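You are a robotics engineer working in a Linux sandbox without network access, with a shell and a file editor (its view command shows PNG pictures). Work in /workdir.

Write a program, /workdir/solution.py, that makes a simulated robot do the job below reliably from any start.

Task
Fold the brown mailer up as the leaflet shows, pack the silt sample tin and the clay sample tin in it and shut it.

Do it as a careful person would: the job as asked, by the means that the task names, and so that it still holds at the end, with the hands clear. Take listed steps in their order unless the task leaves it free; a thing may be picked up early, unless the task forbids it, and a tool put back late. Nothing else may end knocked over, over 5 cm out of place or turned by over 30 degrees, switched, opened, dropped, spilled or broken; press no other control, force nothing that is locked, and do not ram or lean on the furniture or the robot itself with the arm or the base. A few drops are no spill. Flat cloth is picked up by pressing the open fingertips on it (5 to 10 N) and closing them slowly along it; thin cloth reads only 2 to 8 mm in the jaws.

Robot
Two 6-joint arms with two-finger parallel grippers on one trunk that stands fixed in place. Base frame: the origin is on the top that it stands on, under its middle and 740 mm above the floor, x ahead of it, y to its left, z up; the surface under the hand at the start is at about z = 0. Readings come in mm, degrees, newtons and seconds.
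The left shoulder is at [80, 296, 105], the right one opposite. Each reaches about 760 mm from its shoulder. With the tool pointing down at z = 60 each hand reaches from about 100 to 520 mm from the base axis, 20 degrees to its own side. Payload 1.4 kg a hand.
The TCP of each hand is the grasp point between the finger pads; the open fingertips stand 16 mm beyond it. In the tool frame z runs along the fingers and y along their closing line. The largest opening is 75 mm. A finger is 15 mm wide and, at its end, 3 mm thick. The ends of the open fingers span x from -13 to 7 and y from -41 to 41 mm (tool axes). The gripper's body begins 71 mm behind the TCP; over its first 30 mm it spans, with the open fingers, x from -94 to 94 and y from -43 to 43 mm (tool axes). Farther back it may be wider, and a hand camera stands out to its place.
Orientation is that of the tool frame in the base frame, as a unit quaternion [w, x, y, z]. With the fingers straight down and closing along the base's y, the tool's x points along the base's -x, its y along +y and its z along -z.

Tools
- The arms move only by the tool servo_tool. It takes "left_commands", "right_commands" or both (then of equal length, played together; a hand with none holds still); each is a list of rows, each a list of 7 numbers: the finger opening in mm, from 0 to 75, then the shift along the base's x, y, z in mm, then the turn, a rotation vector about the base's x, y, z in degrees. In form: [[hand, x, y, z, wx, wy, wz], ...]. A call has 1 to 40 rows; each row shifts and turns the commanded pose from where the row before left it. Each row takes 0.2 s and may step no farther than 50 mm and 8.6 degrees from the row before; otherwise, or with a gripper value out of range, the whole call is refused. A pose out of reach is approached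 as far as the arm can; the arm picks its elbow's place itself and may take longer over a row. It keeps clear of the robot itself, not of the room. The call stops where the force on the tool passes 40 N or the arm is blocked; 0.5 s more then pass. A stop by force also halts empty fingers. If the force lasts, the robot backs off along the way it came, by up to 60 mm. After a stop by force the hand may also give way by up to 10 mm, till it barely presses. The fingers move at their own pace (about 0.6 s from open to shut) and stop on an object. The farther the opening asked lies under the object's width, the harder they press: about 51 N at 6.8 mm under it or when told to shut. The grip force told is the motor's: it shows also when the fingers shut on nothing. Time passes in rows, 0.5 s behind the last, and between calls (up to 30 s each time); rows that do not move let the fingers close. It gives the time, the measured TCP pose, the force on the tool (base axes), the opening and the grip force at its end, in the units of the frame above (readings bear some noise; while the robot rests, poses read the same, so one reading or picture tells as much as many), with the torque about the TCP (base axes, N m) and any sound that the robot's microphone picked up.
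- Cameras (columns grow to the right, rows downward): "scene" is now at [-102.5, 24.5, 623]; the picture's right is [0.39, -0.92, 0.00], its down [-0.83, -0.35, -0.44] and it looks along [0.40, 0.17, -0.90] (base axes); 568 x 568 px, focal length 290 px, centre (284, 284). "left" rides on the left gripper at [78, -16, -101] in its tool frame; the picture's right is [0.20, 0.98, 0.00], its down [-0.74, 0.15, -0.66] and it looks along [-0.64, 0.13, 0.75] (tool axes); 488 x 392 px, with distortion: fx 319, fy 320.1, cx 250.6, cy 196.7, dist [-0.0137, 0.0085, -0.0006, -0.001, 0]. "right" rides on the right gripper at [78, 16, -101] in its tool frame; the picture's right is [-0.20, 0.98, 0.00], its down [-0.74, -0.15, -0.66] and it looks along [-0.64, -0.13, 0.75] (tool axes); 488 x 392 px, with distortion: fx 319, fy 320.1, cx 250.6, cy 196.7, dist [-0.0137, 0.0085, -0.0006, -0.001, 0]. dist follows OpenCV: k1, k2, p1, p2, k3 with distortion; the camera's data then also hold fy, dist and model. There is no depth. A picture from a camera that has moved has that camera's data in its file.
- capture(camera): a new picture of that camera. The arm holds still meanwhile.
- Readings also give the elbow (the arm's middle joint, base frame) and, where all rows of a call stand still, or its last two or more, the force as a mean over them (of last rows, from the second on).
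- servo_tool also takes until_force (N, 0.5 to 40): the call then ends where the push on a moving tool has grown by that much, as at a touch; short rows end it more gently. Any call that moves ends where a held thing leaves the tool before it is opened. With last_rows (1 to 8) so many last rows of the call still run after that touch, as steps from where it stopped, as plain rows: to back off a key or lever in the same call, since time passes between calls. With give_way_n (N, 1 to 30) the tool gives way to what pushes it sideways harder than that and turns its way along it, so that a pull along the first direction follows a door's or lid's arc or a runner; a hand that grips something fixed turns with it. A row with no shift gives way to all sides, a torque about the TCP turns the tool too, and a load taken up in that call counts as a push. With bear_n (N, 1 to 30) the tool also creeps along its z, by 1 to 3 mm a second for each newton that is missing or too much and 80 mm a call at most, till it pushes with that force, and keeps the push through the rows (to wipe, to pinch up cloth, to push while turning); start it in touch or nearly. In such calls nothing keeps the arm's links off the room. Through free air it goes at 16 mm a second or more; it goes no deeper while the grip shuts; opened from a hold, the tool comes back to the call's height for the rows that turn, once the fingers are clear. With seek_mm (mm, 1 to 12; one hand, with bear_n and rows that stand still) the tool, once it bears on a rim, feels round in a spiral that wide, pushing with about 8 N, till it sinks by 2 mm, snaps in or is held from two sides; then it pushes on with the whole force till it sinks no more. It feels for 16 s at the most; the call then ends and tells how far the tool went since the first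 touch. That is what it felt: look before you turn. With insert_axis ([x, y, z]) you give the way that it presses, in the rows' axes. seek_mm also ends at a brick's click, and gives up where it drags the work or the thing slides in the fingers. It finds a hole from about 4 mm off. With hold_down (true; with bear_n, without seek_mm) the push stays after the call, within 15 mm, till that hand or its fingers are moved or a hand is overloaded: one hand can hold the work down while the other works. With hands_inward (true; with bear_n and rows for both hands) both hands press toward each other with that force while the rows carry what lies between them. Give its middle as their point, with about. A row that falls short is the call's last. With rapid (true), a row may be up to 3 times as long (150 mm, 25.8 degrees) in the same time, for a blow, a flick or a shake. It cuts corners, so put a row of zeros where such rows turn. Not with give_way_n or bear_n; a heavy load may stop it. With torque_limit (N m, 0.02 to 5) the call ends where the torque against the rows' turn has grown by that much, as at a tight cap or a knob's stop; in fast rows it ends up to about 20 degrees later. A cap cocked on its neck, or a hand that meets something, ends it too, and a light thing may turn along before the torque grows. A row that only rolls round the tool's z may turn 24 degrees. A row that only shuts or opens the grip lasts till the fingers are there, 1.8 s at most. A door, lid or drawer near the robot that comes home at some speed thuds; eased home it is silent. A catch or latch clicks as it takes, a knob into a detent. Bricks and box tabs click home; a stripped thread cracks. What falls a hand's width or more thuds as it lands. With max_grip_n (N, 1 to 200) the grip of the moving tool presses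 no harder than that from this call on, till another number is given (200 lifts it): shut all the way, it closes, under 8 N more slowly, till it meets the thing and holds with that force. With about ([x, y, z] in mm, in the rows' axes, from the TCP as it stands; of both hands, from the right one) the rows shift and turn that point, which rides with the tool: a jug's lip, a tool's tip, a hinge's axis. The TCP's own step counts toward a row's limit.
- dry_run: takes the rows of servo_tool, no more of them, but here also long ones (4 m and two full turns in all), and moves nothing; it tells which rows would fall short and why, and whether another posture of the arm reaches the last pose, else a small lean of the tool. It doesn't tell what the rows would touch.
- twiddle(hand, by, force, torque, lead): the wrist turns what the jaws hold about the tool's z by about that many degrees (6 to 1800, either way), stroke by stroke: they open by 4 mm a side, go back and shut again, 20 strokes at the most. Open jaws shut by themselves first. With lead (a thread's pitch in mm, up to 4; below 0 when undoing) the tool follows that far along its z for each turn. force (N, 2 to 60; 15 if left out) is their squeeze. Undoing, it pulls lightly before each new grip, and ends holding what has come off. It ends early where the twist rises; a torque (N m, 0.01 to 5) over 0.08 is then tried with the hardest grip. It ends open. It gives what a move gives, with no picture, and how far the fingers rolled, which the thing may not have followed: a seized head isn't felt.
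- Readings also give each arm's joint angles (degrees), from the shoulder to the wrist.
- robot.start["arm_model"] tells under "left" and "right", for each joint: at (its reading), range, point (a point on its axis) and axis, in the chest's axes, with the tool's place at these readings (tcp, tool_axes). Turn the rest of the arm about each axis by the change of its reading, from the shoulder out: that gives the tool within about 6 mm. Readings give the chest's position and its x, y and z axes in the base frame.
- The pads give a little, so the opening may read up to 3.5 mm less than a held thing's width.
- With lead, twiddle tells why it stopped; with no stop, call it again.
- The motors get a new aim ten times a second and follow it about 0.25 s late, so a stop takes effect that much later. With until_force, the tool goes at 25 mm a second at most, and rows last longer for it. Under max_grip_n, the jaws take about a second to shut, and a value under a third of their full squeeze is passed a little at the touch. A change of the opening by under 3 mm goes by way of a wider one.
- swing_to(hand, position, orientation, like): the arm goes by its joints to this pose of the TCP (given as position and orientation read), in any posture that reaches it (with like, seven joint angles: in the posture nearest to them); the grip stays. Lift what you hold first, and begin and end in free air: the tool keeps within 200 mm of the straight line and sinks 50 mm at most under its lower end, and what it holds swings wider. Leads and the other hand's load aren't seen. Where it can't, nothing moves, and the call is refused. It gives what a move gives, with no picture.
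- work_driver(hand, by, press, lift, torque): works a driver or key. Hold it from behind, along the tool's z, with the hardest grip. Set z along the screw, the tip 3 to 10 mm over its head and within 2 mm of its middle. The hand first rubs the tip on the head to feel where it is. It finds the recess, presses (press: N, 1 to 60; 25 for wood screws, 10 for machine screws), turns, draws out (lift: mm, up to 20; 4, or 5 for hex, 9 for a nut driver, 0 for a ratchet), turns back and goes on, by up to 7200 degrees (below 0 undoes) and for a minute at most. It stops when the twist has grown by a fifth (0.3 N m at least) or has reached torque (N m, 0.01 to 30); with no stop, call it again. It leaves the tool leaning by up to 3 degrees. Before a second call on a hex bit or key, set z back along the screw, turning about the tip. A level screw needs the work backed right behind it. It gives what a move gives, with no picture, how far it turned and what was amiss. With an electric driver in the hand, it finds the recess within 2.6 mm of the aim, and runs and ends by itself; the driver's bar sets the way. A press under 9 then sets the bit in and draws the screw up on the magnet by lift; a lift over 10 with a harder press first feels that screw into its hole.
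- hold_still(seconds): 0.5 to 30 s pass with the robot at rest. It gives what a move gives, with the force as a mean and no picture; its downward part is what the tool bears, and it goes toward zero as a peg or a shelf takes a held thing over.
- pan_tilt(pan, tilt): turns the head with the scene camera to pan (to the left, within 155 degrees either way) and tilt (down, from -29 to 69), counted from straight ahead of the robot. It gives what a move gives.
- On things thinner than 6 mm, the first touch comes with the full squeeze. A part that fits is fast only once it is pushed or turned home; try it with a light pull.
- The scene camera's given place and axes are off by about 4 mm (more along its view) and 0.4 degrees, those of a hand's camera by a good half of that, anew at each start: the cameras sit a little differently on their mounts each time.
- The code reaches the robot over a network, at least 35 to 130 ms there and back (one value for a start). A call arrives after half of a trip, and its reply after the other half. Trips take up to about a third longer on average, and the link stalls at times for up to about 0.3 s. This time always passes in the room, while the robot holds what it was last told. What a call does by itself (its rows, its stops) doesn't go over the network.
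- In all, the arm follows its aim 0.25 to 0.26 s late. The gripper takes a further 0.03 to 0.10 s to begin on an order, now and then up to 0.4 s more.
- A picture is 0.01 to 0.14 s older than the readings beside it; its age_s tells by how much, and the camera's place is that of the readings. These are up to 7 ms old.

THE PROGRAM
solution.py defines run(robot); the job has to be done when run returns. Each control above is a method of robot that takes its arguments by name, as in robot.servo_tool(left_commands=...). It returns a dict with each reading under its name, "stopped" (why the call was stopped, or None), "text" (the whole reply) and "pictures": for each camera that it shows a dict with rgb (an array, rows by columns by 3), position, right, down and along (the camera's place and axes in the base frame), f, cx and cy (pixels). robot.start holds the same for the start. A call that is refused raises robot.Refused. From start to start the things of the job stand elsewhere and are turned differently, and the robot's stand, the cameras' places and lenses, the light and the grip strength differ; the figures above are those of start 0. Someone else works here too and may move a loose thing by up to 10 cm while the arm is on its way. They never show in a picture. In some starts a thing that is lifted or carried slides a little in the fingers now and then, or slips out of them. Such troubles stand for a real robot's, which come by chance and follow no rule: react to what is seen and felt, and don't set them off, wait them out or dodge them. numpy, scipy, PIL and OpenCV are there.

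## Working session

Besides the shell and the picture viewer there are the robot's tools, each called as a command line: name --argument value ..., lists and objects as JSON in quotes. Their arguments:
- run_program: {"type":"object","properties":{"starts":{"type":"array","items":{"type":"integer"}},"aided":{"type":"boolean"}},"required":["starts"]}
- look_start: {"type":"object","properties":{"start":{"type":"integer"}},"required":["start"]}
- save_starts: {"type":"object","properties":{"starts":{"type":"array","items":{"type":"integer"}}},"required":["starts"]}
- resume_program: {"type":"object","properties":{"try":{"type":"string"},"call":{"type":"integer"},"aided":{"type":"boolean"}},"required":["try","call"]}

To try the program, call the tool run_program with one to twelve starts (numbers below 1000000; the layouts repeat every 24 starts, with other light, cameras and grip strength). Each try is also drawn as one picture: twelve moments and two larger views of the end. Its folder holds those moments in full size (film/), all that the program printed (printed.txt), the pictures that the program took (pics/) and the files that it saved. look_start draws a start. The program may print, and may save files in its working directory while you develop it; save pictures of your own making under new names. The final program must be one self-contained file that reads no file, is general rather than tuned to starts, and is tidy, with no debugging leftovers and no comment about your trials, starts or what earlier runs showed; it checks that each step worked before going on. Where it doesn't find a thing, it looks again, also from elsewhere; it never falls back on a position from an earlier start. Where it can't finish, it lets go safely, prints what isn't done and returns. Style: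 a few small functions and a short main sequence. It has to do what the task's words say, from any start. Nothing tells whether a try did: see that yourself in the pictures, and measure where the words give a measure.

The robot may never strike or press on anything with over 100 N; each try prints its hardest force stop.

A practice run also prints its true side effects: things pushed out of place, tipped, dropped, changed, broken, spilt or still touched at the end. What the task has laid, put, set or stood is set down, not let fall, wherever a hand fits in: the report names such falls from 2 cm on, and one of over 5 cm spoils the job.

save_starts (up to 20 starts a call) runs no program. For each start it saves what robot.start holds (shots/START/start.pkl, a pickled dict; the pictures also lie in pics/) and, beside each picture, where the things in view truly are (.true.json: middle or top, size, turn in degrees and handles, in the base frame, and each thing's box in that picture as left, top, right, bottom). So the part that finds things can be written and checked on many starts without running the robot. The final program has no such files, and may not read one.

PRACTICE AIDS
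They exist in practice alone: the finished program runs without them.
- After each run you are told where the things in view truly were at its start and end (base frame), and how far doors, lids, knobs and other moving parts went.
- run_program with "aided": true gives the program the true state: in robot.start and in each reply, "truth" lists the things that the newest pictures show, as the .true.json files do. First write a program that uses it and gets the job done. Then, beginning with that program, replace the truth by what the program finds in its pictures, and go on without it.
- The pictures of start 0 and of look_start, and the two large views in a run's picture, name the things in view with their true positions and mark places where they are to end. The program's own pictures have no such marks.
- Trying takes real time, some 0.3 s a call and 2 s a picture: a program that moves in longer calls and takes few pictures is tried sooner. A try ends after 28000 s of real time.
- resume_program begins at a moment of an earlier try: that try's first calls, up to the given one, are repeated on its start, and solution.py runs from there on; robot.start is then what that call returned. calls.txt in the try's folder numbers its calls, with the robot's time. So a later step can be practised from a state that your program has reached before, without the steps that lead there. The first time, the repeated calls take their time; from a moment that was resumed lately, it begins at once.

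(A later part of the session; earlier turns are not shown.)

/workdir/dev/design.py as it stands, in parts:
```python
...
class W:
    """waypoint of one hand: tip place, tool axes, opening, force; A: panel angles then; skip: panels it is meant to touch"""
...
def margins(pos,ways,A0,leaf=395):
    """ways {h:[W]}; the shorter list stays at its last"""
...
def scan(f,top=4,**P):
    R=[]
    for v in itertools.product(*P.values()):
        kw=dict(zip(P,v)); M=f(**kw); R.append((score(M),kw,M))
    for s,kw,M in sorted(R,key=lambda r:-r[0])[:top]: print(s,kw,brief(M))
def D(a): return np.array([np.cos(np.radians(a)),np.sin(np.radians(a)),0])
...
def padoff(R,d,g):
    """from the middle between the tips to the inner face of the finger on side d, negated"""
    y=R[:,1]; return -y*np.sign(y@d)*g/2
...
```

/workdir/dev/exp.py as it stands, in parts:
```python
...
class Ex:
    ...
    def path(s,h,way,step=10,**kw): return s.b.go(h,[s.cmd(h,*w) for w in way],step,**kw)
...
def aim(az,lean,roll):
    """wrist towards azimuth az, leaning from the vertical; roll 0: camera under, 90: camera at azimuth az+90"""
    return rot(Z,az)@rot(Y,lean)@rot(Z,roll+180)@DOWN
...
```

resume_program --try "042_start18" --call 104 --aided true

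```text
start 18: the program ran to its end; ended at 290 s after 33 calls; force stops 0; side effects: none; picture: runs/043_start18/film.png
truly, at the start (base frame, mm): brown mailer middle [149.0, 2.0, 2.0], turned -61.0 degrees; silt sample tin middle [273.0, 283.0, 12.0], turned -64.0 degrees; brown mailer inside top [152.0, 4.0, 3.0], turned -61.0 degrees; clay sample tin middle [274.0, -199.0, 12.0], turned -17.0 degrees; brown mailer tuck flap middle [357.0, 117.0, 2.0], turned to -0.0 degrees (shut 90.0, open 0.0); brown mailer left lid wing middle [244.0, 165.0, 2.0], turned to 0.0 degrees (shut 90.0, open 0.0); brown mailer right inner wall middle [234.0, -153.0, 2.0], turned to 0.0 degrees (shut 90.0, open 0.0); brown mailer lid middle [290.0, 80.0, 2.0], turned to -0.0 degrees (shut 90.0, open 0.0); brown mailer right wall top middle [220.0, -126.0, 2.0], turned to 0.0 degrees (shut 90.0, open 0.0); mailer leaflet middle [522.0, 22.0, 133.0], turned -93.0 degrees; brown mailer right back ear middle [271.0, -54.0, 2.0], turned to 0.0 degrees (shut 90.0, open 0.0); brown mailer right outer wall middle [205.0, -99.0, 2.0], turned to -0.0 degrees (shut 90.0, open 0.0); brown mailer left back ear middle [167.0, 136.0, 2.0], turned to 0.0 degrees (shut 90.0, open 0.0); brown mailer right lid wing middle [338.0, -5.0, 2.0], turned to 0.0 degrees (shut 90.0, open 0.0); brown mailer back wall middle [220.0, 42.0, 2.0], turned to -0.0 degrees (shut 90.0, open 0.0); brown mailer right front ear middle [131.0, -131.0, 2.0], turned to -0.0 degrees (shut 90.0, open 0.0)
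truly, at the end (base frame, mm): brown mailer middle [167.0, -1.0, 2.0], turned -80.0 degrees; silt sample tin middle [273.0, 283.0, 12.0], turned -64.0 degrees; brown mailer inside top [170.0, 0.0, 3.0], turned -80.0 degrees; clay sample tin middle [274.0, -199.0, 12.0], turned -17.0 degrees; brown mailer left wall top middle [141.0, 144.0, 2.0], turned to -1.0 degrees (shut 90.0, open 0.0); brown mailer left inner wall middle [135.0, 174.0, 2.0], turned to 1.0 degrees (shut 90.0, open 0.0); brown mailer left outer wall middle [146.0, 113.0, 2.0], turned to -0.0 degrees (shut 90.0, open 0.0); brown mailer right lid wing middle [241.0, -84.0, 110.0], turned to 27.2 degrees (shut 90.0, open 0.0); brown mailer left back ear middle [205.0, 116.0, 27.0], turned to -1.2 degrees (shut 90.0, open 0.0); brown mailer left lid wing middle [209.0, 104.0, 110.0], turned to 21.7 degrees (shut 90.0, open 0.0); brown mailer left front ear middle [69.0, 92.0, 2.0], turned to 1.0 degrees (shut 90.0, open 0.0); brown mailer right back ear middle [243.0, -97.0, 27.0], turned to -1.2 degrees (shut 90.0, open 0.0); brown mailer lid middle [233.0, 11.0, 108.0], turned to 1.4 degrees (shut 90.0, open 0.0); brown mailer tuck flap middle [236.0, 11.0, 184.0], turned to 13.8 degrees (shut 90.0, open 0.0); brown mailer right wall top middle [192.0, -145.0, 2.0], turned to -0.0 degrees (shut 90.0, open 0.0); brown mailer right inner wall middle [198.0, -175.0, 2.0], turned to 0.0 degrees (shut 90.0, open 0.0)
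truly, parts that move: brown mailer tuck flap turns from 90 (shut) to 0 (open) degrees: -0 at the start, -0 to 13.9 on the way, 13.8 at the end; brown mailer left lid wing turns from 90 (shut) to 0 (open) degrees: 0 at the start, 0 to 21.8 on the way, 21.7 at the end; brown mailer right inner wall turns from 90 (shut) to 0 (open) degrees: 0 at the start, 0 to 0 on the way, 0 at the end; brown mailer lid turns from 90 (shut) to 0 (open) degrees: -0 at the start, -0.1 to 13.5 on the way, 1.4 at the end; brown mailer right wall top turns from 90 (shut) to 0 (open) degrees: 0 at the start, 0 to 0 on the way, -0 at the end; brown mailer right back ear turns from 90 (shut) to 0 (open) degrees: 0 at the start, -7.1 to 0.1 on the way, -1.2 at the end; brown mailer right outer wall turns from 90 (shut) to 0 (open) degrees: -0 at the start, -0 to 0.5 on the way, 0 at the end; brown mailer left back ear turns from 90 (shut) to 0 (open) degrees: 0 at the start, -7.1 to 0.1 on the way, -1.2 at the end
(25.0, (0, 60))
109 land 3.9 l [ -0.8 -12.    3.4] F [  0.   -2.5 -10.7]  bw=46 low=0 lwt=-0 l=1 rlw=27 @105,9,2 -81 t0
110  l [27.3 72.1  3.3] F [  1.3   7.7 -13.7]  bw=42 low=0 lwt=-0 l=-0 rlw=27 @166,0,2 -79 t0
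  wanted [21.4 67.6  3.9]
  bw=42 llw=22 rlw=27 @167,0,2 -79 t0
117 land 1.2 l [-154.2    7.2    0.3] F [  5.7  -1.4 -14.6]  bw=42 low=-0 lwt=-0 l=-0 rlw=27 tf=14 @167,0,2 -79 t0
120 pin l [-155.3    9.3   -0.8] F [ -0.1   3.  -21.4]  bw=42 low=-0 lwt=-1 l=-0 rlw=27 tf=14 @167,0,2 -79 t0
121  r [ 87.7 175.2  93.3] F [-1.1 -1.5 -5.1]  bw=42 low=-0 lwt=-1 l=-0 rlw=27 tf=14 @167,0,2 -79 t0
122 bw:46 r [ 86.7 163.2  92.7] F [-0.7 -1.8 -4.8]  bw=43 low=-0 lwt=-1 l=-0 rlw=27 tf=14 @167,0,2 -79 t0
123 bw:65 r [ 86.6 117.7 120.6] F [-0.4 -1.9 -2.9]  bw=62 low=0 lwt=-1 l=2 rlw=28 tf=14 @167,0,2 -79 t0
124 bw:85 r [ 88.   66.6 134.2] F [-2.3 -3.1 -5.8]  bw=82 low=0 lwt=-1 l=4 rlw=28 tf=14 @167,0,3 -80 t1
125 bw:100 r [ 84.1  28.7 126.1] F [-3.  -3.7 -8.9]  bw=100 low=0 lwt=-1 l=5 rlw=28 tf=14 @167,0,2 -80 t0
126 bw:120 r [77.4 -7.7 97. ] F [-2.3 -2.  -6.4]  low=0 lwt=-1 l=5 rlw=28 tf=14 @167,0,2 -80 t0
127 bw:140 r [ 77.2 -32.   67.1] F [ -4.4  -2.6 -10.1]  low=-0 lwt=-1 l=14 rlw=28 @167,0,2 -80 t0
128 bw:140 r [ 77.4 -33.   66.6] F [-3.3 -3.7 -9.7]  low=-0 lwt=-1 l=13 rlw=28 @167,0,2 -80 t0
130  r [ 77.5 -34.   66.3] F [-2.8 -2.9 -8.1]  low=-0 lwt=-1 l=12 rlw=28 @167,-1,2 -80 t0
131  r [ 77.5 -34.4  66.4] F [-2.7 -2.8 -8.1]  low=-0 lwt=-1 l=12 rlw=28 @166,-1,2 -80 t0
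132 bw:120 r [78.6  1.3 97. ] F [-0.6 -1.1 -2.5]  bw=120 low=0 lwt=-1 l=4 rlw=28 tf=14 @166,-1,2 -80 t0
133 bw:100 r [ 86.9  34.9 124.8] F [-0.6 -1.4 -3.5]  bw=98 low=-0 lwt=-1 l=2 rlw=27 tf=14 @166,-1,2 -80 t0
134 bw:85 r [ 89.   91.8 128.8] F [ 0.7 -1.  -1.6]  bw=82 low=-0 lwt=-1 l=1 rlw=27 tf=14 @166,-1,2 -80 t0
135  r [149.3  90.9 128.4] F [ 0.4 -1.2 -1. ]  bw=82 low=-0 lwt=-1 l=1 rlw=27 tf=14 @167,-1,2 -80 t0
  lbe=-1 lfe=1 liw=1 llw=22 lwt=-1 l=1 rbe=-1 rlw=27 tf=14 @167,-1,2 -80 t0
```

```bash
cd /workdir; tail -1 runs/043_start18/calls.txt; python3 dev/mont.py -r 043 -c 3 -s 1.3 -k "(100,120,480,420)"; python3 - <<'EOF'
import sys; sys.path.insert(0,'/workdir/dev')
from design import *
def prise(name,c,az,L,roll,N,g=0,l0=1,k=.35,side=0,ts=(8,14,20,25,30,35,40,45,50,55)):
    c=np.array([*c,0.]); d=D(az); rad=lambda t:d*np.cos(np.radians(t))+Z*np.sin(np.radians(t)); R=lambda t:rot(d,side)@aim(az,l0-k*t,roll); kk=(name,)
    Wp=lambda p,t,*a,**kw:W(p+(padoff(R(t),d,g) if g else d*2.5),R(t),g,*a,**kw)
    return [Wp(c+d*(L+6)+Z*45,0),Wp(c+d*(L+6),0),Wp(c+d*L-Z*2,0,-N*d,skip=kk,step=2)]+[Wp(c+rad(t)*L-Z*.5,t,-N*rad(t)+3*rad(t+90),{name:t},kk,2) for t in ts]
for pos in ((167,0,-90),(190,0,-90)):
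  print(pos)
  scan(lambda u,roll,pu,paz,proll:margins(pos,{'right':prise('fw',(u,-54),-90,54.5,roll,17,ts=(25,50)),'left':[W([pu,0,3],aim(paz,25,proll),skip=('b',))]},{'bw':83}),top=3,u=[25,50,70],roll=[90,-90],pu=[-30],paz=[180,200],proll=[0,90,-90])
EOF
```

```text
137 290.5 s capture
/workdir/runs/043_start18 4
(167, 0, -90)
-13 {'u': 70, 'roll': 90, 'pu': -30, 'paz': 200, 'proll': 90} cr=(21,1,'fw',[-27,-7,-10]) arm=(-8,4,'left','tf') cl=(-1,4,'llw',[-77,0,-62]) sr=(-13,1) sb=(-8,0)
-15 {'u': 50, 'roll': 90, 'pu': -30, 'paz': 200, 'proll': 90} cr=(21,1,'fw',[-27,-7,-10]) arm=(-8,4,'left','tf') cl=(-1,4,'llw',[-77,0,-62]) sr=(-4,1) sb=(-15,4)
-23 {'u': 25, 'roll': 90, 'pu': -30, 'paz': 200, 'proll': 90} cr=(21,1,'fw',[-27,-7,-10]) arm=(-8,4,'left','tf') cl=(-1,4,'llw',[-77,0,-62]) sr=(-17,1) sb=(-23,4)
(190, 0, -90)
-12 {'u': 70, 'roll': 90, 'pu': -30, 'paz': 200, 'proll': 90} cr=(21,1,'fw',[-27,-7,-10]) arm=(-12,4,'left','tf') cl=(-1,4,'llw',[-77,0,-62]) sr=(9,1) sb=(-8,0)
-15 {'u': 50, 'roll': 90, 'pu': -30, 'paz': 200, 'proll': 90} jr=(24,4,3) cr=(21,1,'fw',[-27,-7,-10]) arm=(-12,4,'left','tf') cl=(-1,4,'llw',[-77,0,-62]) sr=(12,1) sb=(-15,4)
-25 {'u': 25, 'roll': 90, 'pu': -30, 'paz': 200, 'proll': 90} jr=(23,4,3) cr=(21,1,'fw',[-27,-7,-10]) arm=(-12,4,'left','tf') cl=(-1,4,'llw',[-77,0,-62]) sr=(4,1) sb=(-25,4)
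```

View /tmp/m.png

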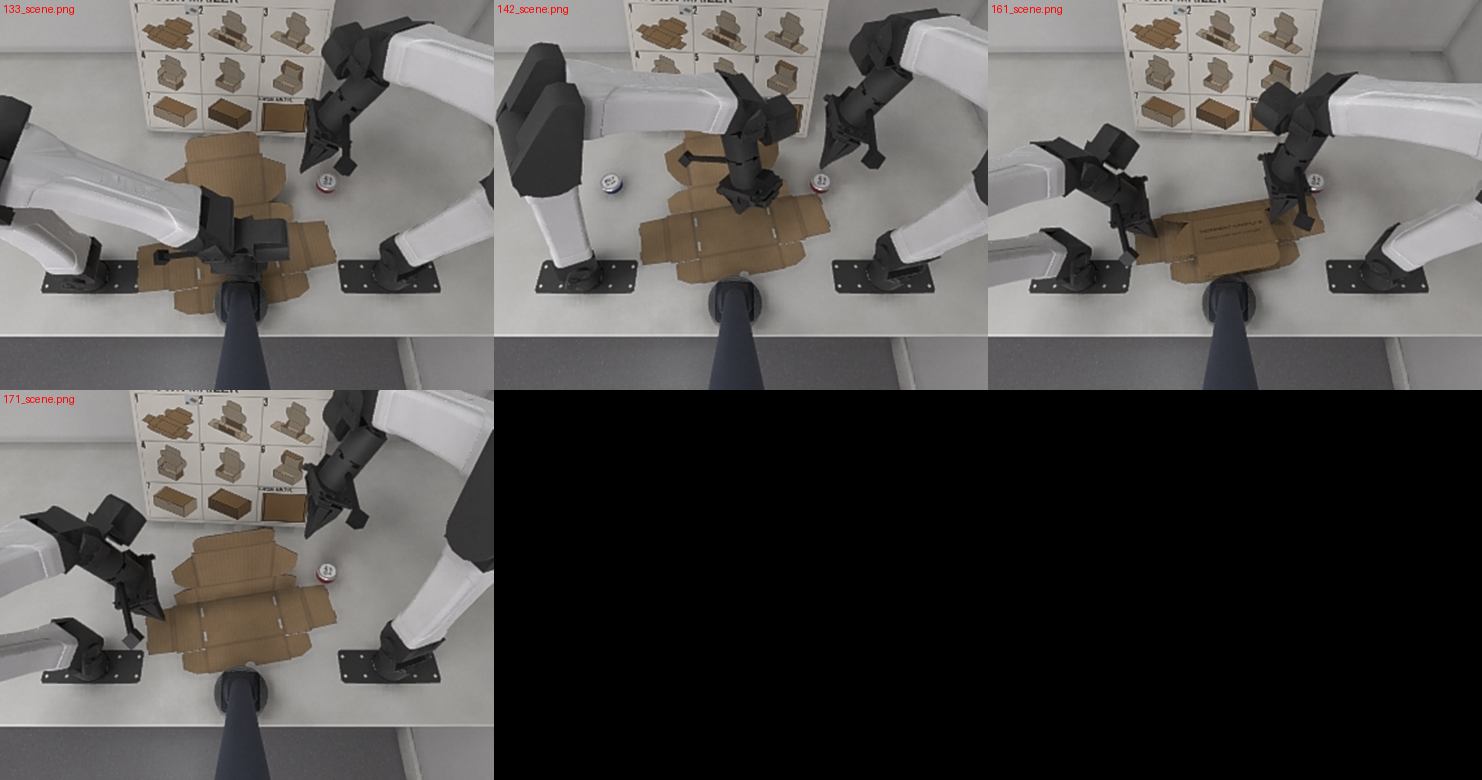

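```bash
cd /workdir; cat >> dev/design.py <<'EOF'
def prise(name,c,az,L,roll,N,g=0,l0=1,k=.35,side=0,ts=(8,14,20,25,30,35,40,45,50,55),T=3):
    c=np.array([*c,0.]); d=D(az); rad=lambda t:d*np.cos(np.radians(t))+Z*np.sin(np.radians(t)); R=lambda t:rot(d,side)@aim(az,l0-k*t,roll); kk=(name,)
    Wp=lambda p,t,*a,**kw:W(p+(padoff(R(t),d,g) if g else d*2.5),R(t),g,*a,**kw)
    return [Wp(c+d*(L+6)+Z*45,0),Wp(c+d*(L+6),0),Wp(c+d*L-Z*2,0,-N*d,skip=kk,step=2)]+[Wp(c+rad(t)*L-Z*.5,t,-N*rad(t)+T*rad(t+90),{name:t},kk,2) for t in ts]
EOF
cat > /tmp/s.py <<'EOF'
import sys; sys.path.insert(0,'/workdir/dev')
from design import *
for bw in (46,83):
 for pos in ((195,0,-90),):
  print(pos,bw)
  scan(lambda u,roll,side,du,pv,paz,pl,proll:margins(pos,{'right':prise('fw',(u,-54),-90,54.5,roll,17,k=.15,side=side,ts=(50,))[2:],'left':[W([u-du,pv,3],aim(paz,pl,proll),skip=('b',))]},{'bw':bw}),top=4,u=[25,-25],roll=[90,-90],side=[0,-12],du=[30],pv=[0,30],paz=[150,180],pl=[25,40],proll=[0,90,-90])
EOF
time python3 /tmp/s.py
```

```text
(195, 0, -90) 46
18 {'u': -25, 'roll': 90, 'side': 0, 'du': 30, 'pv': 30, 'paz': 150, 'pl': 40, 'proll': 0} jr=(22,1,3) cr=(22,0,'table',[-27,7,-10]) cl=(9,1,'llw',[7,43,-62]) sr=(22,0)
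15 {'u': -25, 'roll': 90, 'side': -12, 'du': 30, 'pv': 30, 'paz': 150, 'pl': 40, 'proll': 0} cr=(20,0,'table',[6,7,-10]) cl=(9,1,'llw',[7,43,-62]) sr=(15,0)
12 {'u': 25, 'roll': 90, 'side': 0, 'du': 30, 'pv': 30, 'paz': 150, 'pl': 25, 'proll': 0} cr=(22,0,'table',[-27,7,-10]) cl=(20,1,'llw',[86,-18,-110]) sr=(13,0) sb=(12,1)
12 {'u': -25, 'roll': 90, 'side': 0, 'du': 30, 'pv': 30, 'paz': 150, 'pl': 25, 'proll': 0} jr=(22,1,3) cr=(22,0,'table',[-27,7,-10]) cl=(21,1,'bw',[6,7,-10]) sr=(22,0) sb=(12,1)
(195, 0, -90) 83
0.0 {'u': -25, 'roll': 90, 'side': -12, 'du': 30, 'pv': 0, 'paz': 180, 'pl': 40, 'proll': -90} cr=(20,0,'table',[6,7,-10]) jl=(0,1,5) cl=(5,1,'lfe',[-77,-43,-62]) sr=(15,0) sb=(4,1)
-2 {'u': 25, 'roll': 90, 'side': -12, 'du': 30, 'pv': 0, 'paz': 180, 'pl': 40, 'proll': 0} cr=(20,0,'table',[6,7,-10]) arm=(14,0,'left','tf') cl=(16,0,'bw',[7,43,-62]) sr=(16,0) sb=(-2,1)
-4 {'u': 25, 'roll': 90, 'side': -12, 'du': 30, 'pv': 30, 'paz': 180, 'pl': 40, 'proll': -90} cr=(20,0,'table',[6,7,-10]) jl=(1,1,5) cl=(-2,1,'llw',[45,-12,-108]) sr=(16,0) sb=(20,1)
-7 {'u': -25, 'roll': 90, 'side': -12, 'du': 30, 'pv': 0, 'paz': 180, 'pl': 40, 'proll': 0} cr=(20,0,'table',[6,7,-10]) arm=(14,0,'left','tf') cl=(17,1,'lbe',[7,43,-62]) sr=(15,0) sb=(-7,1)
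real	0m15.617s
user	0m15.177s
sys	0m0.074s
```

```bash
cd /workdir; wc -l dev/*.py; cat solution.py; cat dev/design.py
```

```text
   28 dev/cal.py
   31 dev/cam.py
   42 dev/card.py
   54 dev/coll.py
  179 dev/design.py
   33 dev/errfit.py
  171 dev/exp.py
   52 dev/flat.py
   43 dev/kin.py
   89 dev/lib.py
   41 dev/mock.py
   21 dev/mont.py
   15 dev/topmap.py
  799 total
import sys; sys.path.insert(0,'/workdir/dev')
from design import *
def main(b):
    x=Ex(b); x.only=['tf','l','bw','rlw','low','lwt']; h='right'
    up(x,['left']); x.path(h,[(x.tip(h)+[50,0,0],x.R.T@b.pose(h)[1])],20)
    slide(x,'left',(0,-10),(185,0),14)
    pin=W([-155,10,3],aim(180,20,90)); ws=lidway(5,3,5,25,18)
    reach(x,{h:ws[0],'left':hi(pin)}); do_pin(x,'left',pin,22,(0,2,0)); x.sync()
    run_way(x,h,ws[1:-4]); b.snap('scene')
    for k in range(2): b.call('hold_still',seconds=30); x.show(h)
    run_way(x,h,ws[-4:]); up(x,['left']); b.snap('scene'); b.angles()
run=runner(main,('042_start18',104))
from exp import *
import coll,card,itertools
class W:
    """waypoint of one hand: tip place, tool axes, opening, force; A: panel angles then; skip: panels it is meant to touch"""
    def __init__(s,p,R,g=0,F=None,A=None,skip=(),step=6): s.p=np.array(p,float); s.R=R; s.g=g; s.F=F; s.A=A or {}; s.skip=skip; s.step=step
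    def t(s): return (s.p,s.R,s.g,s.F)
def place(h,w,pos):
    Rm=rot(Z,pos[2] if len(pos)>2 else -90); R=Rm@w.R; return ik(h,np.array([*pos[:2],0])+Rm@w.p-R@TIP,R)
def margins(pos,ways,A0,leaf=395):
    """ways {h:[W]}; the shorter list stays at its last"""
    n=max(map(len,ways.values())); M={}; A=dict(A0)
    def put(k,v,i,*e):
        if v<M.get(k,(999,))[0]: M[k]=(round(float(v)),i,*e)
    for i in range(n):
        ws={h:w[min(i,len(w)-1)] for h,w in ways.items()}; Q={}
        for w in ws.values(): A.update(w.A)
        for h,w in ws.items():
            q,m=place(h,w,pos); Q[h]=q; put('j'+h[0],m,i,int(np.minimum(q-LO,HI-q).argmin()))
            for k,(d,at) in card.clear(h,w.p-w.R@TIP,w.R,round(w.g),A,w.skip).items(): put('c'+h[0],d,i,k,at)
            C=coll.spheres(h,q,coll.S0[:,1:]); put('leaf',((leaf+.364*C[:,2]-C[:,0])*.94-coll.S0[:,4]+999*(C[:,2]>300)).min(),i)
            up=(coll.LK>=2)&(coll.LK<6); Rm=rot(Z,pos[2] if len(pos)>2 else -90); D=card.sdf((C[up]-[*pos[:2],0])@Rm,A); D['table']=C[up,2]
            for k,d in D.items(): put('arm',(d-coll.S0[up,4]).min(),i,h,k)
        for k,v in coll.gaps(Q).items(): put('s'+k[0],v,i)
    return M
def score(M): return min(v[0]*{'j':1.5,'c':2}.get(k[0],1) for k,v in M.items())
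def brief(M,lim=25): return ' '.join(f'{k}={v}' for k,v in M.items() if v[0]<lim).replace(', ',',')
def scan(f,top=4,**P):
    R=[]
    for v in itertools.product(*P.values()):
        kw=dict(zip(P,v)); M=f(**kw); R.append((score(M),kw,M))
    for s,kw,M in sorted(R,key=lambda r:-r[0])[:top]: print(s,kw,brief(M))
def D(a): return np.array([np.cos(np.radians(a)),np.sin(np.radians(a)),0])
def flip(name,c,az,L,roll,side=0,end=25,N=11):
    c=np.array([*c,0.]); d=D(az); rad=lambda t:d*np.cos(np.radians(t))+Z*np.sin(np.radians(t)); R=lambda t:rot(d,side)@aim(az,1+(end-1)*min(t,120)/120,roll); k=(name,)
    w=[W(c+d*(L+8)+Z*45,R(0)),W(c+d*(L+8),R(0)),W(c+d*(L+2.5)-Z*2.5,R(0),0,-N*d,skip=k,step=2)]
    w+=[W(c+rad(t)*(L+2)-Z*.5,R(t),0,-N*f*rad(t)+3*rad(t+90),{name:t},k,3) for t,f in((8,1),(20,1),(35,.85),(50,.6))]
    w+=[W(c+Z*1.5+rad(t)*L*r+rad(t-90)*4,R(t),0,f*rad(t+90)-n*rad(t),{name:t},k,4) for t,r,f,n in((72,.8,3,2),(95,.68,4,0),(120,.68,4,0),(140,.68,7,0))]
    return w+[W(c+Z*1.5+rad(t)*L*r+rad(t-90)*4,R(120),A={name:t},skip=k,step=10) for t,r in((120,.7),(95,.85))]+[W(c+d*10+Z*(L+18),R(60),A={name:80},step=20)]
COF=np.array([0,51.5,0])
def run_way(x,h,ws,dz=0,split=True,**kw):
    b=x.b; rows=[]
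    for w in ws:
        new=b.line(h,[x.cmd(h,w.p+[0,0,dz],w.R,w.g,w.F)],w.step); keep=b.cmd[h],b.grip[h]
        if split: b.play({h:new},**kw); x.show(h,' '.join(f'{k}:{v}' for k,v in w.A.items()))
        else: rows+=[(keep,new)]; b.cmd[h]=new[-1][:2]; b.grip[h]=w.g
    if rows: b.cmd[h],b.grip[h]=rows[0][0]; b.play({h:sum((r[1] for r in rows),[])},**kw); x.show(h)
def reach(x,ws):
    for h in ws: x.b.mem['bias'+h]=0
    x.b.play({h:x.b.jline(h,*x.cmd(h,w.p,w.R,w.g)) for h,w in ws.items()})
def up(x,hs=H,z=45):
    x.b.play({h:x.b.line(h,[(x.b.pose(h)[0]+[0,0,5],x.b.pose(h)[1]),(x.b.pose(h)[0]+[0,0,z],)]) for h in hs})
def push(x,h,e,n,dist,lean=18,deep=4):
    e=np.array([*e,0.]); n=D(n); r=e-COF; w=np.cross(r,n)[2]/123**2; v=n+w*np.cross(Z,r); w/=np.linalg.norm(v); v=unit(v)
    P=[e-n*3]; K=int(dist/10)+1
    for k in range(K): P.append(P[-1]+rot(Z,np.degrees(w*dist*(k+.5)/K))@v*dist/K)
    m=unit(P[-1]-P[0]); az=np.degrees(np.arctan2(m[1],m[0])); S=e-n*12; a=np.degrees(w*dist)
    R=choose2(x,{h:[(abs(da)*.2,(da,roll),[(p,ray(az+da,lean,roll)) for p in (S,P[-1],S+Z*45,P[-1]+Z*45)]) for da in (0,-30,30) for roll in range(0,360,30)]})[h][0][1]
    reach(x,{h:W(S+Z*45,R)}); z=land(x,{h:(S[:2],R)})[h]
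    x.path(h,[(p+Z*(z-deep*min(1,k/2)-1),R,0,m*3-Z*2) for k,p in enumerate(P)],5); x.show(h); print('  wanted',P[-1])
    o=x.o+x.R@(P[-1]-rot(Z,a)@P[0]); goal=[*o[:2],rv(x.R)[2]+a]; up(x,[h]); x.b.snap('scene'); print('  expected',np.array(goal)); x.sync(goal); x.b.angles()
def slide(x,h,p,to,N=10,lean=15):
    p=np.array([*p,3.]); d=x.R.T@(np.array([*to,0])-x.o); m=unit(d); az=np.degrees(np.arctan2(m[1],m[0]))
    R=choose2(x,{h:[(abs(da)*.2,(da,roll),[(w,ray(az+da,lean,roll)) for w in (p,p+d,p+Z*45,p+d+Z*45)]) for da in (0,-30,30) for roll in range(0,360,30)]})[h][0][1]
    reach(x,{h:W(p+Z*45,R)}); z=land(x,{h:(p[:2],R)},3)[h]; p[2]=z; F=-Z*N+m*(N*.5+2)
    x.path(h,[(p,R,0,F),(p+d,R,0,F)],6); x.show(h); print('  wanted',p+d)
    up(x,[h]); x.b.snap('scene'); x.sync([*to,rv(x.R)[2]]); x.b.angles()
def do_flip(x,h,ws,hold=8,split=True):
    z=land(x,{h:(ws[1].p[:2],ws[1].R)})[h]; run_way(x,h,ws[2:-3],z,split); x.b.call('hold_still',seconds=hold); x.show(h,'held'); run_way(x,h,ws[-3:],z,False)
def do_pin(x,h,w,N=16,F=None):
    z=land(x,{h:(w.p[:2],w.R)},3)[h]; x.path(h,[([*w.p[:2],z],w.R,0,N*(w.R[:,2] if F is None else np.array(F,float)))]); x.show(h,'pin')
def hi(w,z=45): return W(w.p+Z*z,w.R,w.g)
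READY=np.array([20,-28,112,70,90,0.])
def angles_now(x):
    if not hasattr(x,'A'): x.A={}
    if not mock(x):
        for n,t in x.b.truth.items():
            if 'now' in t: x.A[''.join(w[0] for w in n.split())]=t['now']
    return x.A
def transit_margin(x,h,Q,g):
    o=H[1-H.index(h)]; qo=ik(o,*x.b.cmd[o])[0]; A=angles_now(x); m=[]; w=[]
    for a,c in zip(Q,Q[1:]):
        for t in np.linspace(0,1,int(np.abs(c-a).max()/7)+2):
            q=a+(c-a)*t; G=coll.gaps({h:q,o:qo}); p,R=true_tool(h,*fk(h,q),x.th[h]); cl=card.clear(h,x.R.T@(p-x.o),x.R.T@R,round(g),A,tipfree=-1); cl['table']=(cl['table'][0]-22,)
            C=coll.spheres(h,q,coll.S0[:,1:]); m.append([G[h],G['both'],min(v[0] for v in cl.values())+5,((395+.364*C[:,2]-C[:,0])*.94-coll.S0[:,4]+999*(C[:,2]>300)+999*(np.abs(C[:,1])>280)).min()])
    m=np.array(m); return (m-np.minimum(12,np.minimum(m[0],m[-1])-1)).min(0)
def reach(x,ws):
    for h,w in ws.items():
        x.b.mem['bias'+h]=0; q0=ik(h,*x.b.cmd[h])[0]; q1=ik(h,*x.cmd(h,w.p,w.R,w.g)[:2])[0] if isinstance(w,W) else np.array(w,float); g=w.g if isinstance(w,W) else x.b.grip[h]; best=None
        back=lambda q,k:np.r_[q[0],q[1:4]+k*(READY[1:4]-q[1:4]),q[4:]]; mid=lambda q:np.r_[READY[:4],q[4:]]
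        for i,V in enumerate(([],[back((q0+q1)/2,.5)],[back(q0,.6),back(q1,.6)],[back(q0,1),back(q1,1)],[back(q0,1),mid(q0),mid(q1),back(q1,1)],[mid(q0),mid(q1)])):
            Q=[q0,*V,q1]; m=transit_margin(x,h,Q,g)
            if best is None or m.min()>best[0].min(): best=(m,Q,i)
            if m.min()>=0: break
        if best[0].min()<0: print('  MOCK transit',h,x.b.n+1,best[0],best[2])
        rows=[]; keep=x.b.cmd[h]
        for q in best[1][1:]: rows+=x.b.jline(h,*fk(h,q),g); x.b.cmd[h]=rows[-1][:2]
        x.b.cmd[h]=keep; x.b.play({h:rows})
def do_pin(x,h,w,N=20,F=(0,0,0)):
    z=land(x,{h:(w.p[:2],w.R)},3)[h]; p=x.tip(h); p[2]=z; F=np.array(F,float)-N*Z
    for k in range(3):
        x.path(h,[(p,w.R,0,F)]); f=-x.spring(h)[2]
        if f>N-3 or mock(x): break
        p=x.tip(h); p[2]=z=z-(N-f)/3
    x.show(h,'pin')
def over(name,c,az,L,roll,t0,side=0,l0=12,l1=25,r=.7,N=6,end=140):
    """second stroke: from under the raised edge to the hard stop"""
    c=np.array([*c,0.]); d=D(az); rad=lambda t:d*np.cos(np.radians(t))+Z*np.sin(np.radians(t)); lean=lambda t:np.interp(t,[t0,110],[l0,l1]); R=lambda t:rot(d,side)@aim(az,lean(t),roll); k=(name,)
    h0=L*np.sin(np.radians(t0)); tip=lambda t,h:c+rad(t)*L-Z*(h-1)+d*(2.6+h*np.tan(np.radians(10-lean(t))))
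    w=[W(c+d*(L+12)+Z*45,R(0),A={name:t0}),W(c+d*(L+12)+Z*1,R(0)),W(tip(t0,h0),R(t0),0,-N*d*.7,skip=k,step=3)]
    w+=[W(tip(t,h),R(t),0,-N*f*rad(t)+3*rad(t+90),{name:t},k,3) for t,h,f in (((t0+50)/2,h0,1),(50,max(h0,12),.8),(70,L*(1-r),.3))]
    w+=[W(c+Z*1.5+rad(t)*L*r+rad(t-90)*4,R(t),0,f*rad(t+90),{name:t},k,4) for t,f in((95,4),(120,5),(end,8))]
    return w+[W(c+Z*1.5+rad(t)*L*q+rad(t-90)*4,R(120),A={name:t},skip=k,step=10) for t,q in((120,r),(95,.85))]+[W(c+d*10+Z*(L+18),R(60),A={name:80},step=20)]
def backway(u,roll,l0,l1,side=0,N=7,r=100):
    c=np.array([u,54,0.]); d=D(90); L=208; rad=lambda t:d*np.cos(np.radians(t))+Z*np.sin(np.radians(t)); lean=lambda t:np.interp(t,[0,60,140],[l0,l1,l1+5]); R=lambda t:rot(d,side)@aim(90,lean(t),roll); k=('tf',); A=lambda t:{'bw':t}
    w=[W(c+d*(L+10)+Z*45,R(0)),W(c+d*(L+10),R(0)),W(c+d*(L+2.5)-Z*2.5,R(0),0,-N*d,skip=k,step=2)]
    w+=[W(c+rad(t)*(L+1)-Z*.5,R(t),0,-N*f*rad(t)+1*rad(t+90),A(t),k,4) for t,f in((3,1),(8,1),(15,1),(25,.8),(35,.6),(45,.3))]
    w+=[W(c+rad(t)*L-Z*h+d*(3+h*np.tan(np.radians(14-lean(t)))),R(t),0,1*rad(t+90),A(t),k,6) for t,h in((55,20),(70,45),(85,58))]
    k=('tf','l'); w+=[W(c+Z*1.5+rad(t)*q+rad(t-90)*4,R(t),0,f*rad(t+90),A(t),k,6) for t,q,f in((105,140,1.5),(122,(140+r)/2,2),(140,r,4))]
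    return w+[W(c+Z*1.5+rad(t)*q+rad(t-90)*4,R(t),A=A(t),skip=k,step=10) for t,q in((120,125),(100,155))]+[W(c+d*35+Z*225,R(60),A=A(80),step=20)]
def lidpt(u,r,t,off=4): return np.array([u,54,1.5])+(D(90)*np.cos(np.radians(t))+Z*np.sin(np.radians(t)))*r+(D(90)*np.sin(np.radians(t))-Z*np.cos(np.radians(t)))*off
def lidn(t): return -D(90)*np.sin(np.radians(t))+Z*np.cos(np.radians(t))
def wingway(roll,lean,az1,lean1,az0=0,r=114):
    R=lambda t:aim(np.interp(t,[0,60],[az0,az1]),np.interp(t,[30,90],[lean,lean1]),roll); k=('rlw','l'); A=lambda t,w=40:{'bw':t,'rlw':w}
    w=[W([133,54+r,45],R(0),A=A(0,20)),W([133,54+r,1],R(0)),W([104,54+r,2],R(0),0,[-2,0,0],A(0,30),k,4)]
    return w+[W(lidpt(u,r,t),R(t),0,lidn(t)*1.5+[-f,0,0],A(t),k,5) for t,u,f in((8,90,2),(20,84,2),(40,80,1),(60,78,0),(80,76,0),(97,72,0))]+[W(lidpt(u,r,t),R(90),A=A(t,20),skip=k,step=10) for t,u in((80,80),(60,95))]+[W(lidpt(150,r,60),R(90),A=A(50,20))]
def rearway(az,l0,l1,side,N=6,roll=180,u=88,r=110,s=1):
    """lifts lid and back wall by the rear edge of a wing"""
    L=205-(u-77)*19/43-54; n=np.array([.4*s,.915]); k=('rlw','llw'); A=lambda t:{'bw':t}; rad=lambda t:D(90)*np.cos(np.radians(t))+Z*np.sin(np.radians(t))
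    R=lambda t:rot(Y,s*np.interp(t,[0,45],[side[0],side[1]]))@aim(90-s*az,np.interp(t,[0,45,90],[l0,l1,l1]),roll); pt=lambda t,q,uu=u:np.array([uu*s,54,0])+rad(t)*q; N_=lambda t:X*n[0]+rad(t)*n[1]
    w=[W(pt(0,L+13)+Z*45,R(0)),W(pt(0,L+13),R(0)),W(pt(0,L+5)-Z*1.5,R(0),0,-(N+3)*N_(0),skip=k,step=2)]
    w+=[W(pt(t,L+5)-Z*.5,R(t),0,-N*f*N_(t)+1.3*rad(t+90),A(t),k,4) for t,f in((4,1),(10,1),(18,1),(26,1),(35,.9),(45,.6))]
    w+=[W(pt(t,L)-Z*h+D(90)*6,R(t),0,1.3*rad(t+90),A(t),k,6) for t,h in((55,12),(70,25),(85,32))]
    k+=('l',); w+=[W(lidpt(uu*s,q,t,6),R(t),0,f*rad(t+90),A(t),k,6) for t,q,uu,f in((100,r,u-3,2),(120,r-5,u-10,2),(140,r-10,u-18,4))]
    return w
def padoff(R,d,g):
    """from the middle between the tips to the inner face of the finger on side d, negated"""
    y=R[:,1]; return -y*np.sign(y@d)*g/2
def rearway(l0,l1,s1,N=5,roll=-90,u=92,r=112,s=1,g=50,az1=24,u1=100):
    n=np.array([.4*s,.915]); k=('rlw','llw'); A=lambda t:{'bw':t}; rad=lambda t:D(90)*np.cos(np.radians(t))+Z*np.sin(np.radians(t)); Lu=lambda u:205-(u-77)*19/43-54; L=Lu(u)
    R=lambda t:rot(Y,s*np.interp(t,[35,72],[0,s1]))@aim(90-s*np.interp(t,[20,70],[24,az1]),np.interp(t,[0,40,90],[l0,l1,l1]),roll*s); pt=lambda t,q,uu=u:np.array([uu*s,54,0])+rad(t)*q; N_=lambda t:X*n[0]+rad(t)*n[1]
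    Wp=lambda p,t,*a,**kw:W(p+padoff(R(t),D(90),g),R(t),g,*a,**kw)
    w=[Wp(pt(0,L)+N_(0)*7+Z*45,0),Wp(pt(0,L)+N_(0)*7,0),Wp(pt(0,L)-Z*1.5,0,-(N+4)*N_(0),skip=k,step=2)]
    w+=[Wp(pt(t,L)-Z*.5,t,-N*f*N_(t)+1.3*rad(t+90),A(t),k,4) for t,f in((4,1),(10,1),(18,1),(26,1),(35,.9),(45,.8))]
    w+=[Wp(pt(t,Lu(uu),uu)-Z*h+D(90)*1,t,1.3*rad(t+90),A(t),k,6) for t,h,uu in((57,8,u+3),(70,18,u1),(85,25,u1))]
    k+=('l',); w+=[Wp(lidpt(uu*s,q,t,1.5),t,f*rad(t+90),A(t),k,6) for t,q,uu,f in((97,r,u1-3,2),)]
    return w
def rearway2(az,l0,l1,side,t0=8,N=4,roll=180,u=90,r=110,s=1):
    """lifts lid and back wall by the raised rear edge of a wing"""
    L=205-(u-77)*19/43-54; n=np.array([.4*s,.915]); k=('rlw','llw'); A=lambda t:{'bw':t}; rad=lambda t:D(90)*np.cos(np.radians(t))+Z*np.sin(np.radians(t))
    R=lambda t:rot(Y,s*np.interp(t,[0,45],[side[0],side[1]]))@aim(90-s*az,np.interp(t,[0,45,90],[l0,l1,l1]),roll); pt=lambda t,q,uu=u:np.array([uu*s,54,0])+rad(t)*q; N_=lambda t:X*n[0]+rad(t)*n[1]
    h0=L*np.sin(np.radians(t0))-3
    w=[W(pt(0,L+16)+Z*50,R(0)),W(pt(0,L+16)+Z*3,R(0)),W(pt(t0,L+3)-Z*h0,R(0),0,-N*N_(0),skip=k,step=3)]
    w+=[W(pt(t,L+3)-Z*h0,R(t),0,-N*f*N_(t)+1.3*rad(t+90),A(t),k,4) for t,f in((16,1),(26,1),(35,.8),(45,.5))]
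    w+=[W(pt(t,L)-Z*h+D(90)*6,R(t),0,1.3*rad(t+90),A(t),k,6) for t,h in((57,20),(70,27),(85,32))]
    k+=('l',); w+=[W(lidpt(uu*s,q,t,6),R(t),0,f*rad(t+90),A(t),k,6) for t,q,uu,f in((95,r,u-3,2),(120,r-5,u-10,2),(140,r-10,u-18,4))]
    return w
def rearway2(az,l0,l1,side,N=4,roll=180,u=98,r=118,s=1,h0=6):
    """lifts lid and back wall by the rear edge of a wing that stands a little off the table"""
    L=205-(u-77)*1.06*19/43-54; n=np.array([.4*s,.915]); k=('rlw','llw'); A=lambda t:{'bw':t}; rad=lambda t:D(90)*np.cos(np.radians(t))+Z*np.sin(np.radians(t))
    R=lambda t:rot(Y,s*np.interp(t,[0,45],[side[0],side[1]]))@aim(90-s*az,np.interp(t,[0,45,90],[l0,l1,l1]),roll); pt=lambda t,q,uu=u:np.array([uu*s,54,0])+rad(t)*q+rad(t+90)*7; N_=lambda t:X*n[0]+rad(t)*n[1]
    w=[W(pt(0,L+18)+Z*45,R(0)),W(pt(0,L+18)-Z*7,R(0)),W(pt(0,L+5)-Z*h0,R(0),0,-(N+1)*N_(0),skip=k,step=3)]
    w+=[W(pt(t,L-1)-Z*h+D(90)*5,R(t),0,-N*f*N_(t)+1.3*rad(t+90)+Z*2*(t<60),A(t),k,4) for t,f,h in((8,1,h0),(18,1,h0),(30,.9,h0),(42,.6,h0),(55,.3,h0+1),(70,0,11),(85,0,18))]
    k+=('l',); w+=[W(lidpt(uu*s,q,t,o),R(t),0,f*rad(t+90),A(t),k,6) for t,q,uu,f,o in((100,r,u-5,2,2),(120,r-10,u-18,2,5),(140,r-20,u-28,4,6))]
    return w
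def lidway(roll,l0,l1,az0,az1,r=85,u=62,t0=46):
    R=lambda t:aim(np.interp(t,[60,130],[az0,az1]),np.interp(t,[60,130],[l0,l1]),roll); A=lambda t:{'bw':t}; k=('l',); t1=t0-10
    w=[W(lidpt(150,r,t1),R(0),A=A(t0)),W(lidpt(u,r,t1),R(0),step=12)]
    w+=[W(lidpt(u,r,t,5),R(t),0,lidn(t)*f,A(t),k,6) for t,f in((t0,0),(70,1.5),(90,3),(115,3),(140,4),(146,5))]
    return w+[W(lidpt(u,r,t,5),R(t),A=A(max(t,85)),skip=k,step=8) for t in(120,100,72)]+[W(lidpt(150,r,72),R(72),step=15)]
def lidway(az,l0,l1,s0,s1,roll=180,u=83,t0=46,r=100,h=14):
    L=148; R=lambda t:rot(Y,np.interp(t,[90,130],[s0,s1]))@aim(90-az,np.interp(t,[46,100],[l0,l1]),roll); A=lambda t:{'bw':t}; k=('l','rlw'); e=lambda t,o=5:lidpt(u,L,t,0)-Z*h+D(90)*o
    w=[W(e(t0,25)+[45,0,20],R(0),A=A(t0)),W(e(t0,20),R(0),step=12)]
    w+=[W(e(t),R(t),0,lidn(t)*f,A(t),k,6) for t,f in((t0,0),(65,1.5),(85,2.5))]
    w+=[W(lidpt(uu,q,t,4),R(t),0,lidn(t)*f,A(t),k,6) for t,q,uu,f in((100,126,u-5,2.5),(120,r+10,u-15,3),(140,r,u-20,4),(140,r,u-20,7))]
    return w+[W(lidpt(uu,q,t,5),R(t),A=A(max(t,85)),skip=k,step=8) for t,q,uu in((120,r+10,u-10),(100,126,u),(75,135,u+3))]+[W(lidpt(145,135,75),R(72),step=15)]
def prise(name,c,az,L,roll,N,g=0,l0=1,k=.35,side=0,ts=(8,14,20,25,30,35,40,45,50,55),T=3):
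    c=np.array([*c,0.]); d=D(az); rad=lambda t:d*np.cos(np.radians(t))+Z*np.sin(np.radians(t)); R=lambda t:rot(d,side)@aim(az,l0-k*t,roll); kk=(name,)
    Wp=lambda p,t,*a,**kw:W(p+(padoff(R(t),d,g) if g else d*2.5),R(t),g,*a,**kw)
    return [Wp(c+d*(L+6)+Z*45,0),Wp(c+d*(L+6),0),Wp(c+d*L-Z*2,0,-N*d,skip=kk,step=2)]+[Wp(c+rad(t)*L-Z*.5,t,-N*rad(t)+T*rad(t+90),{name:t},kk,2) for t in ts]
```

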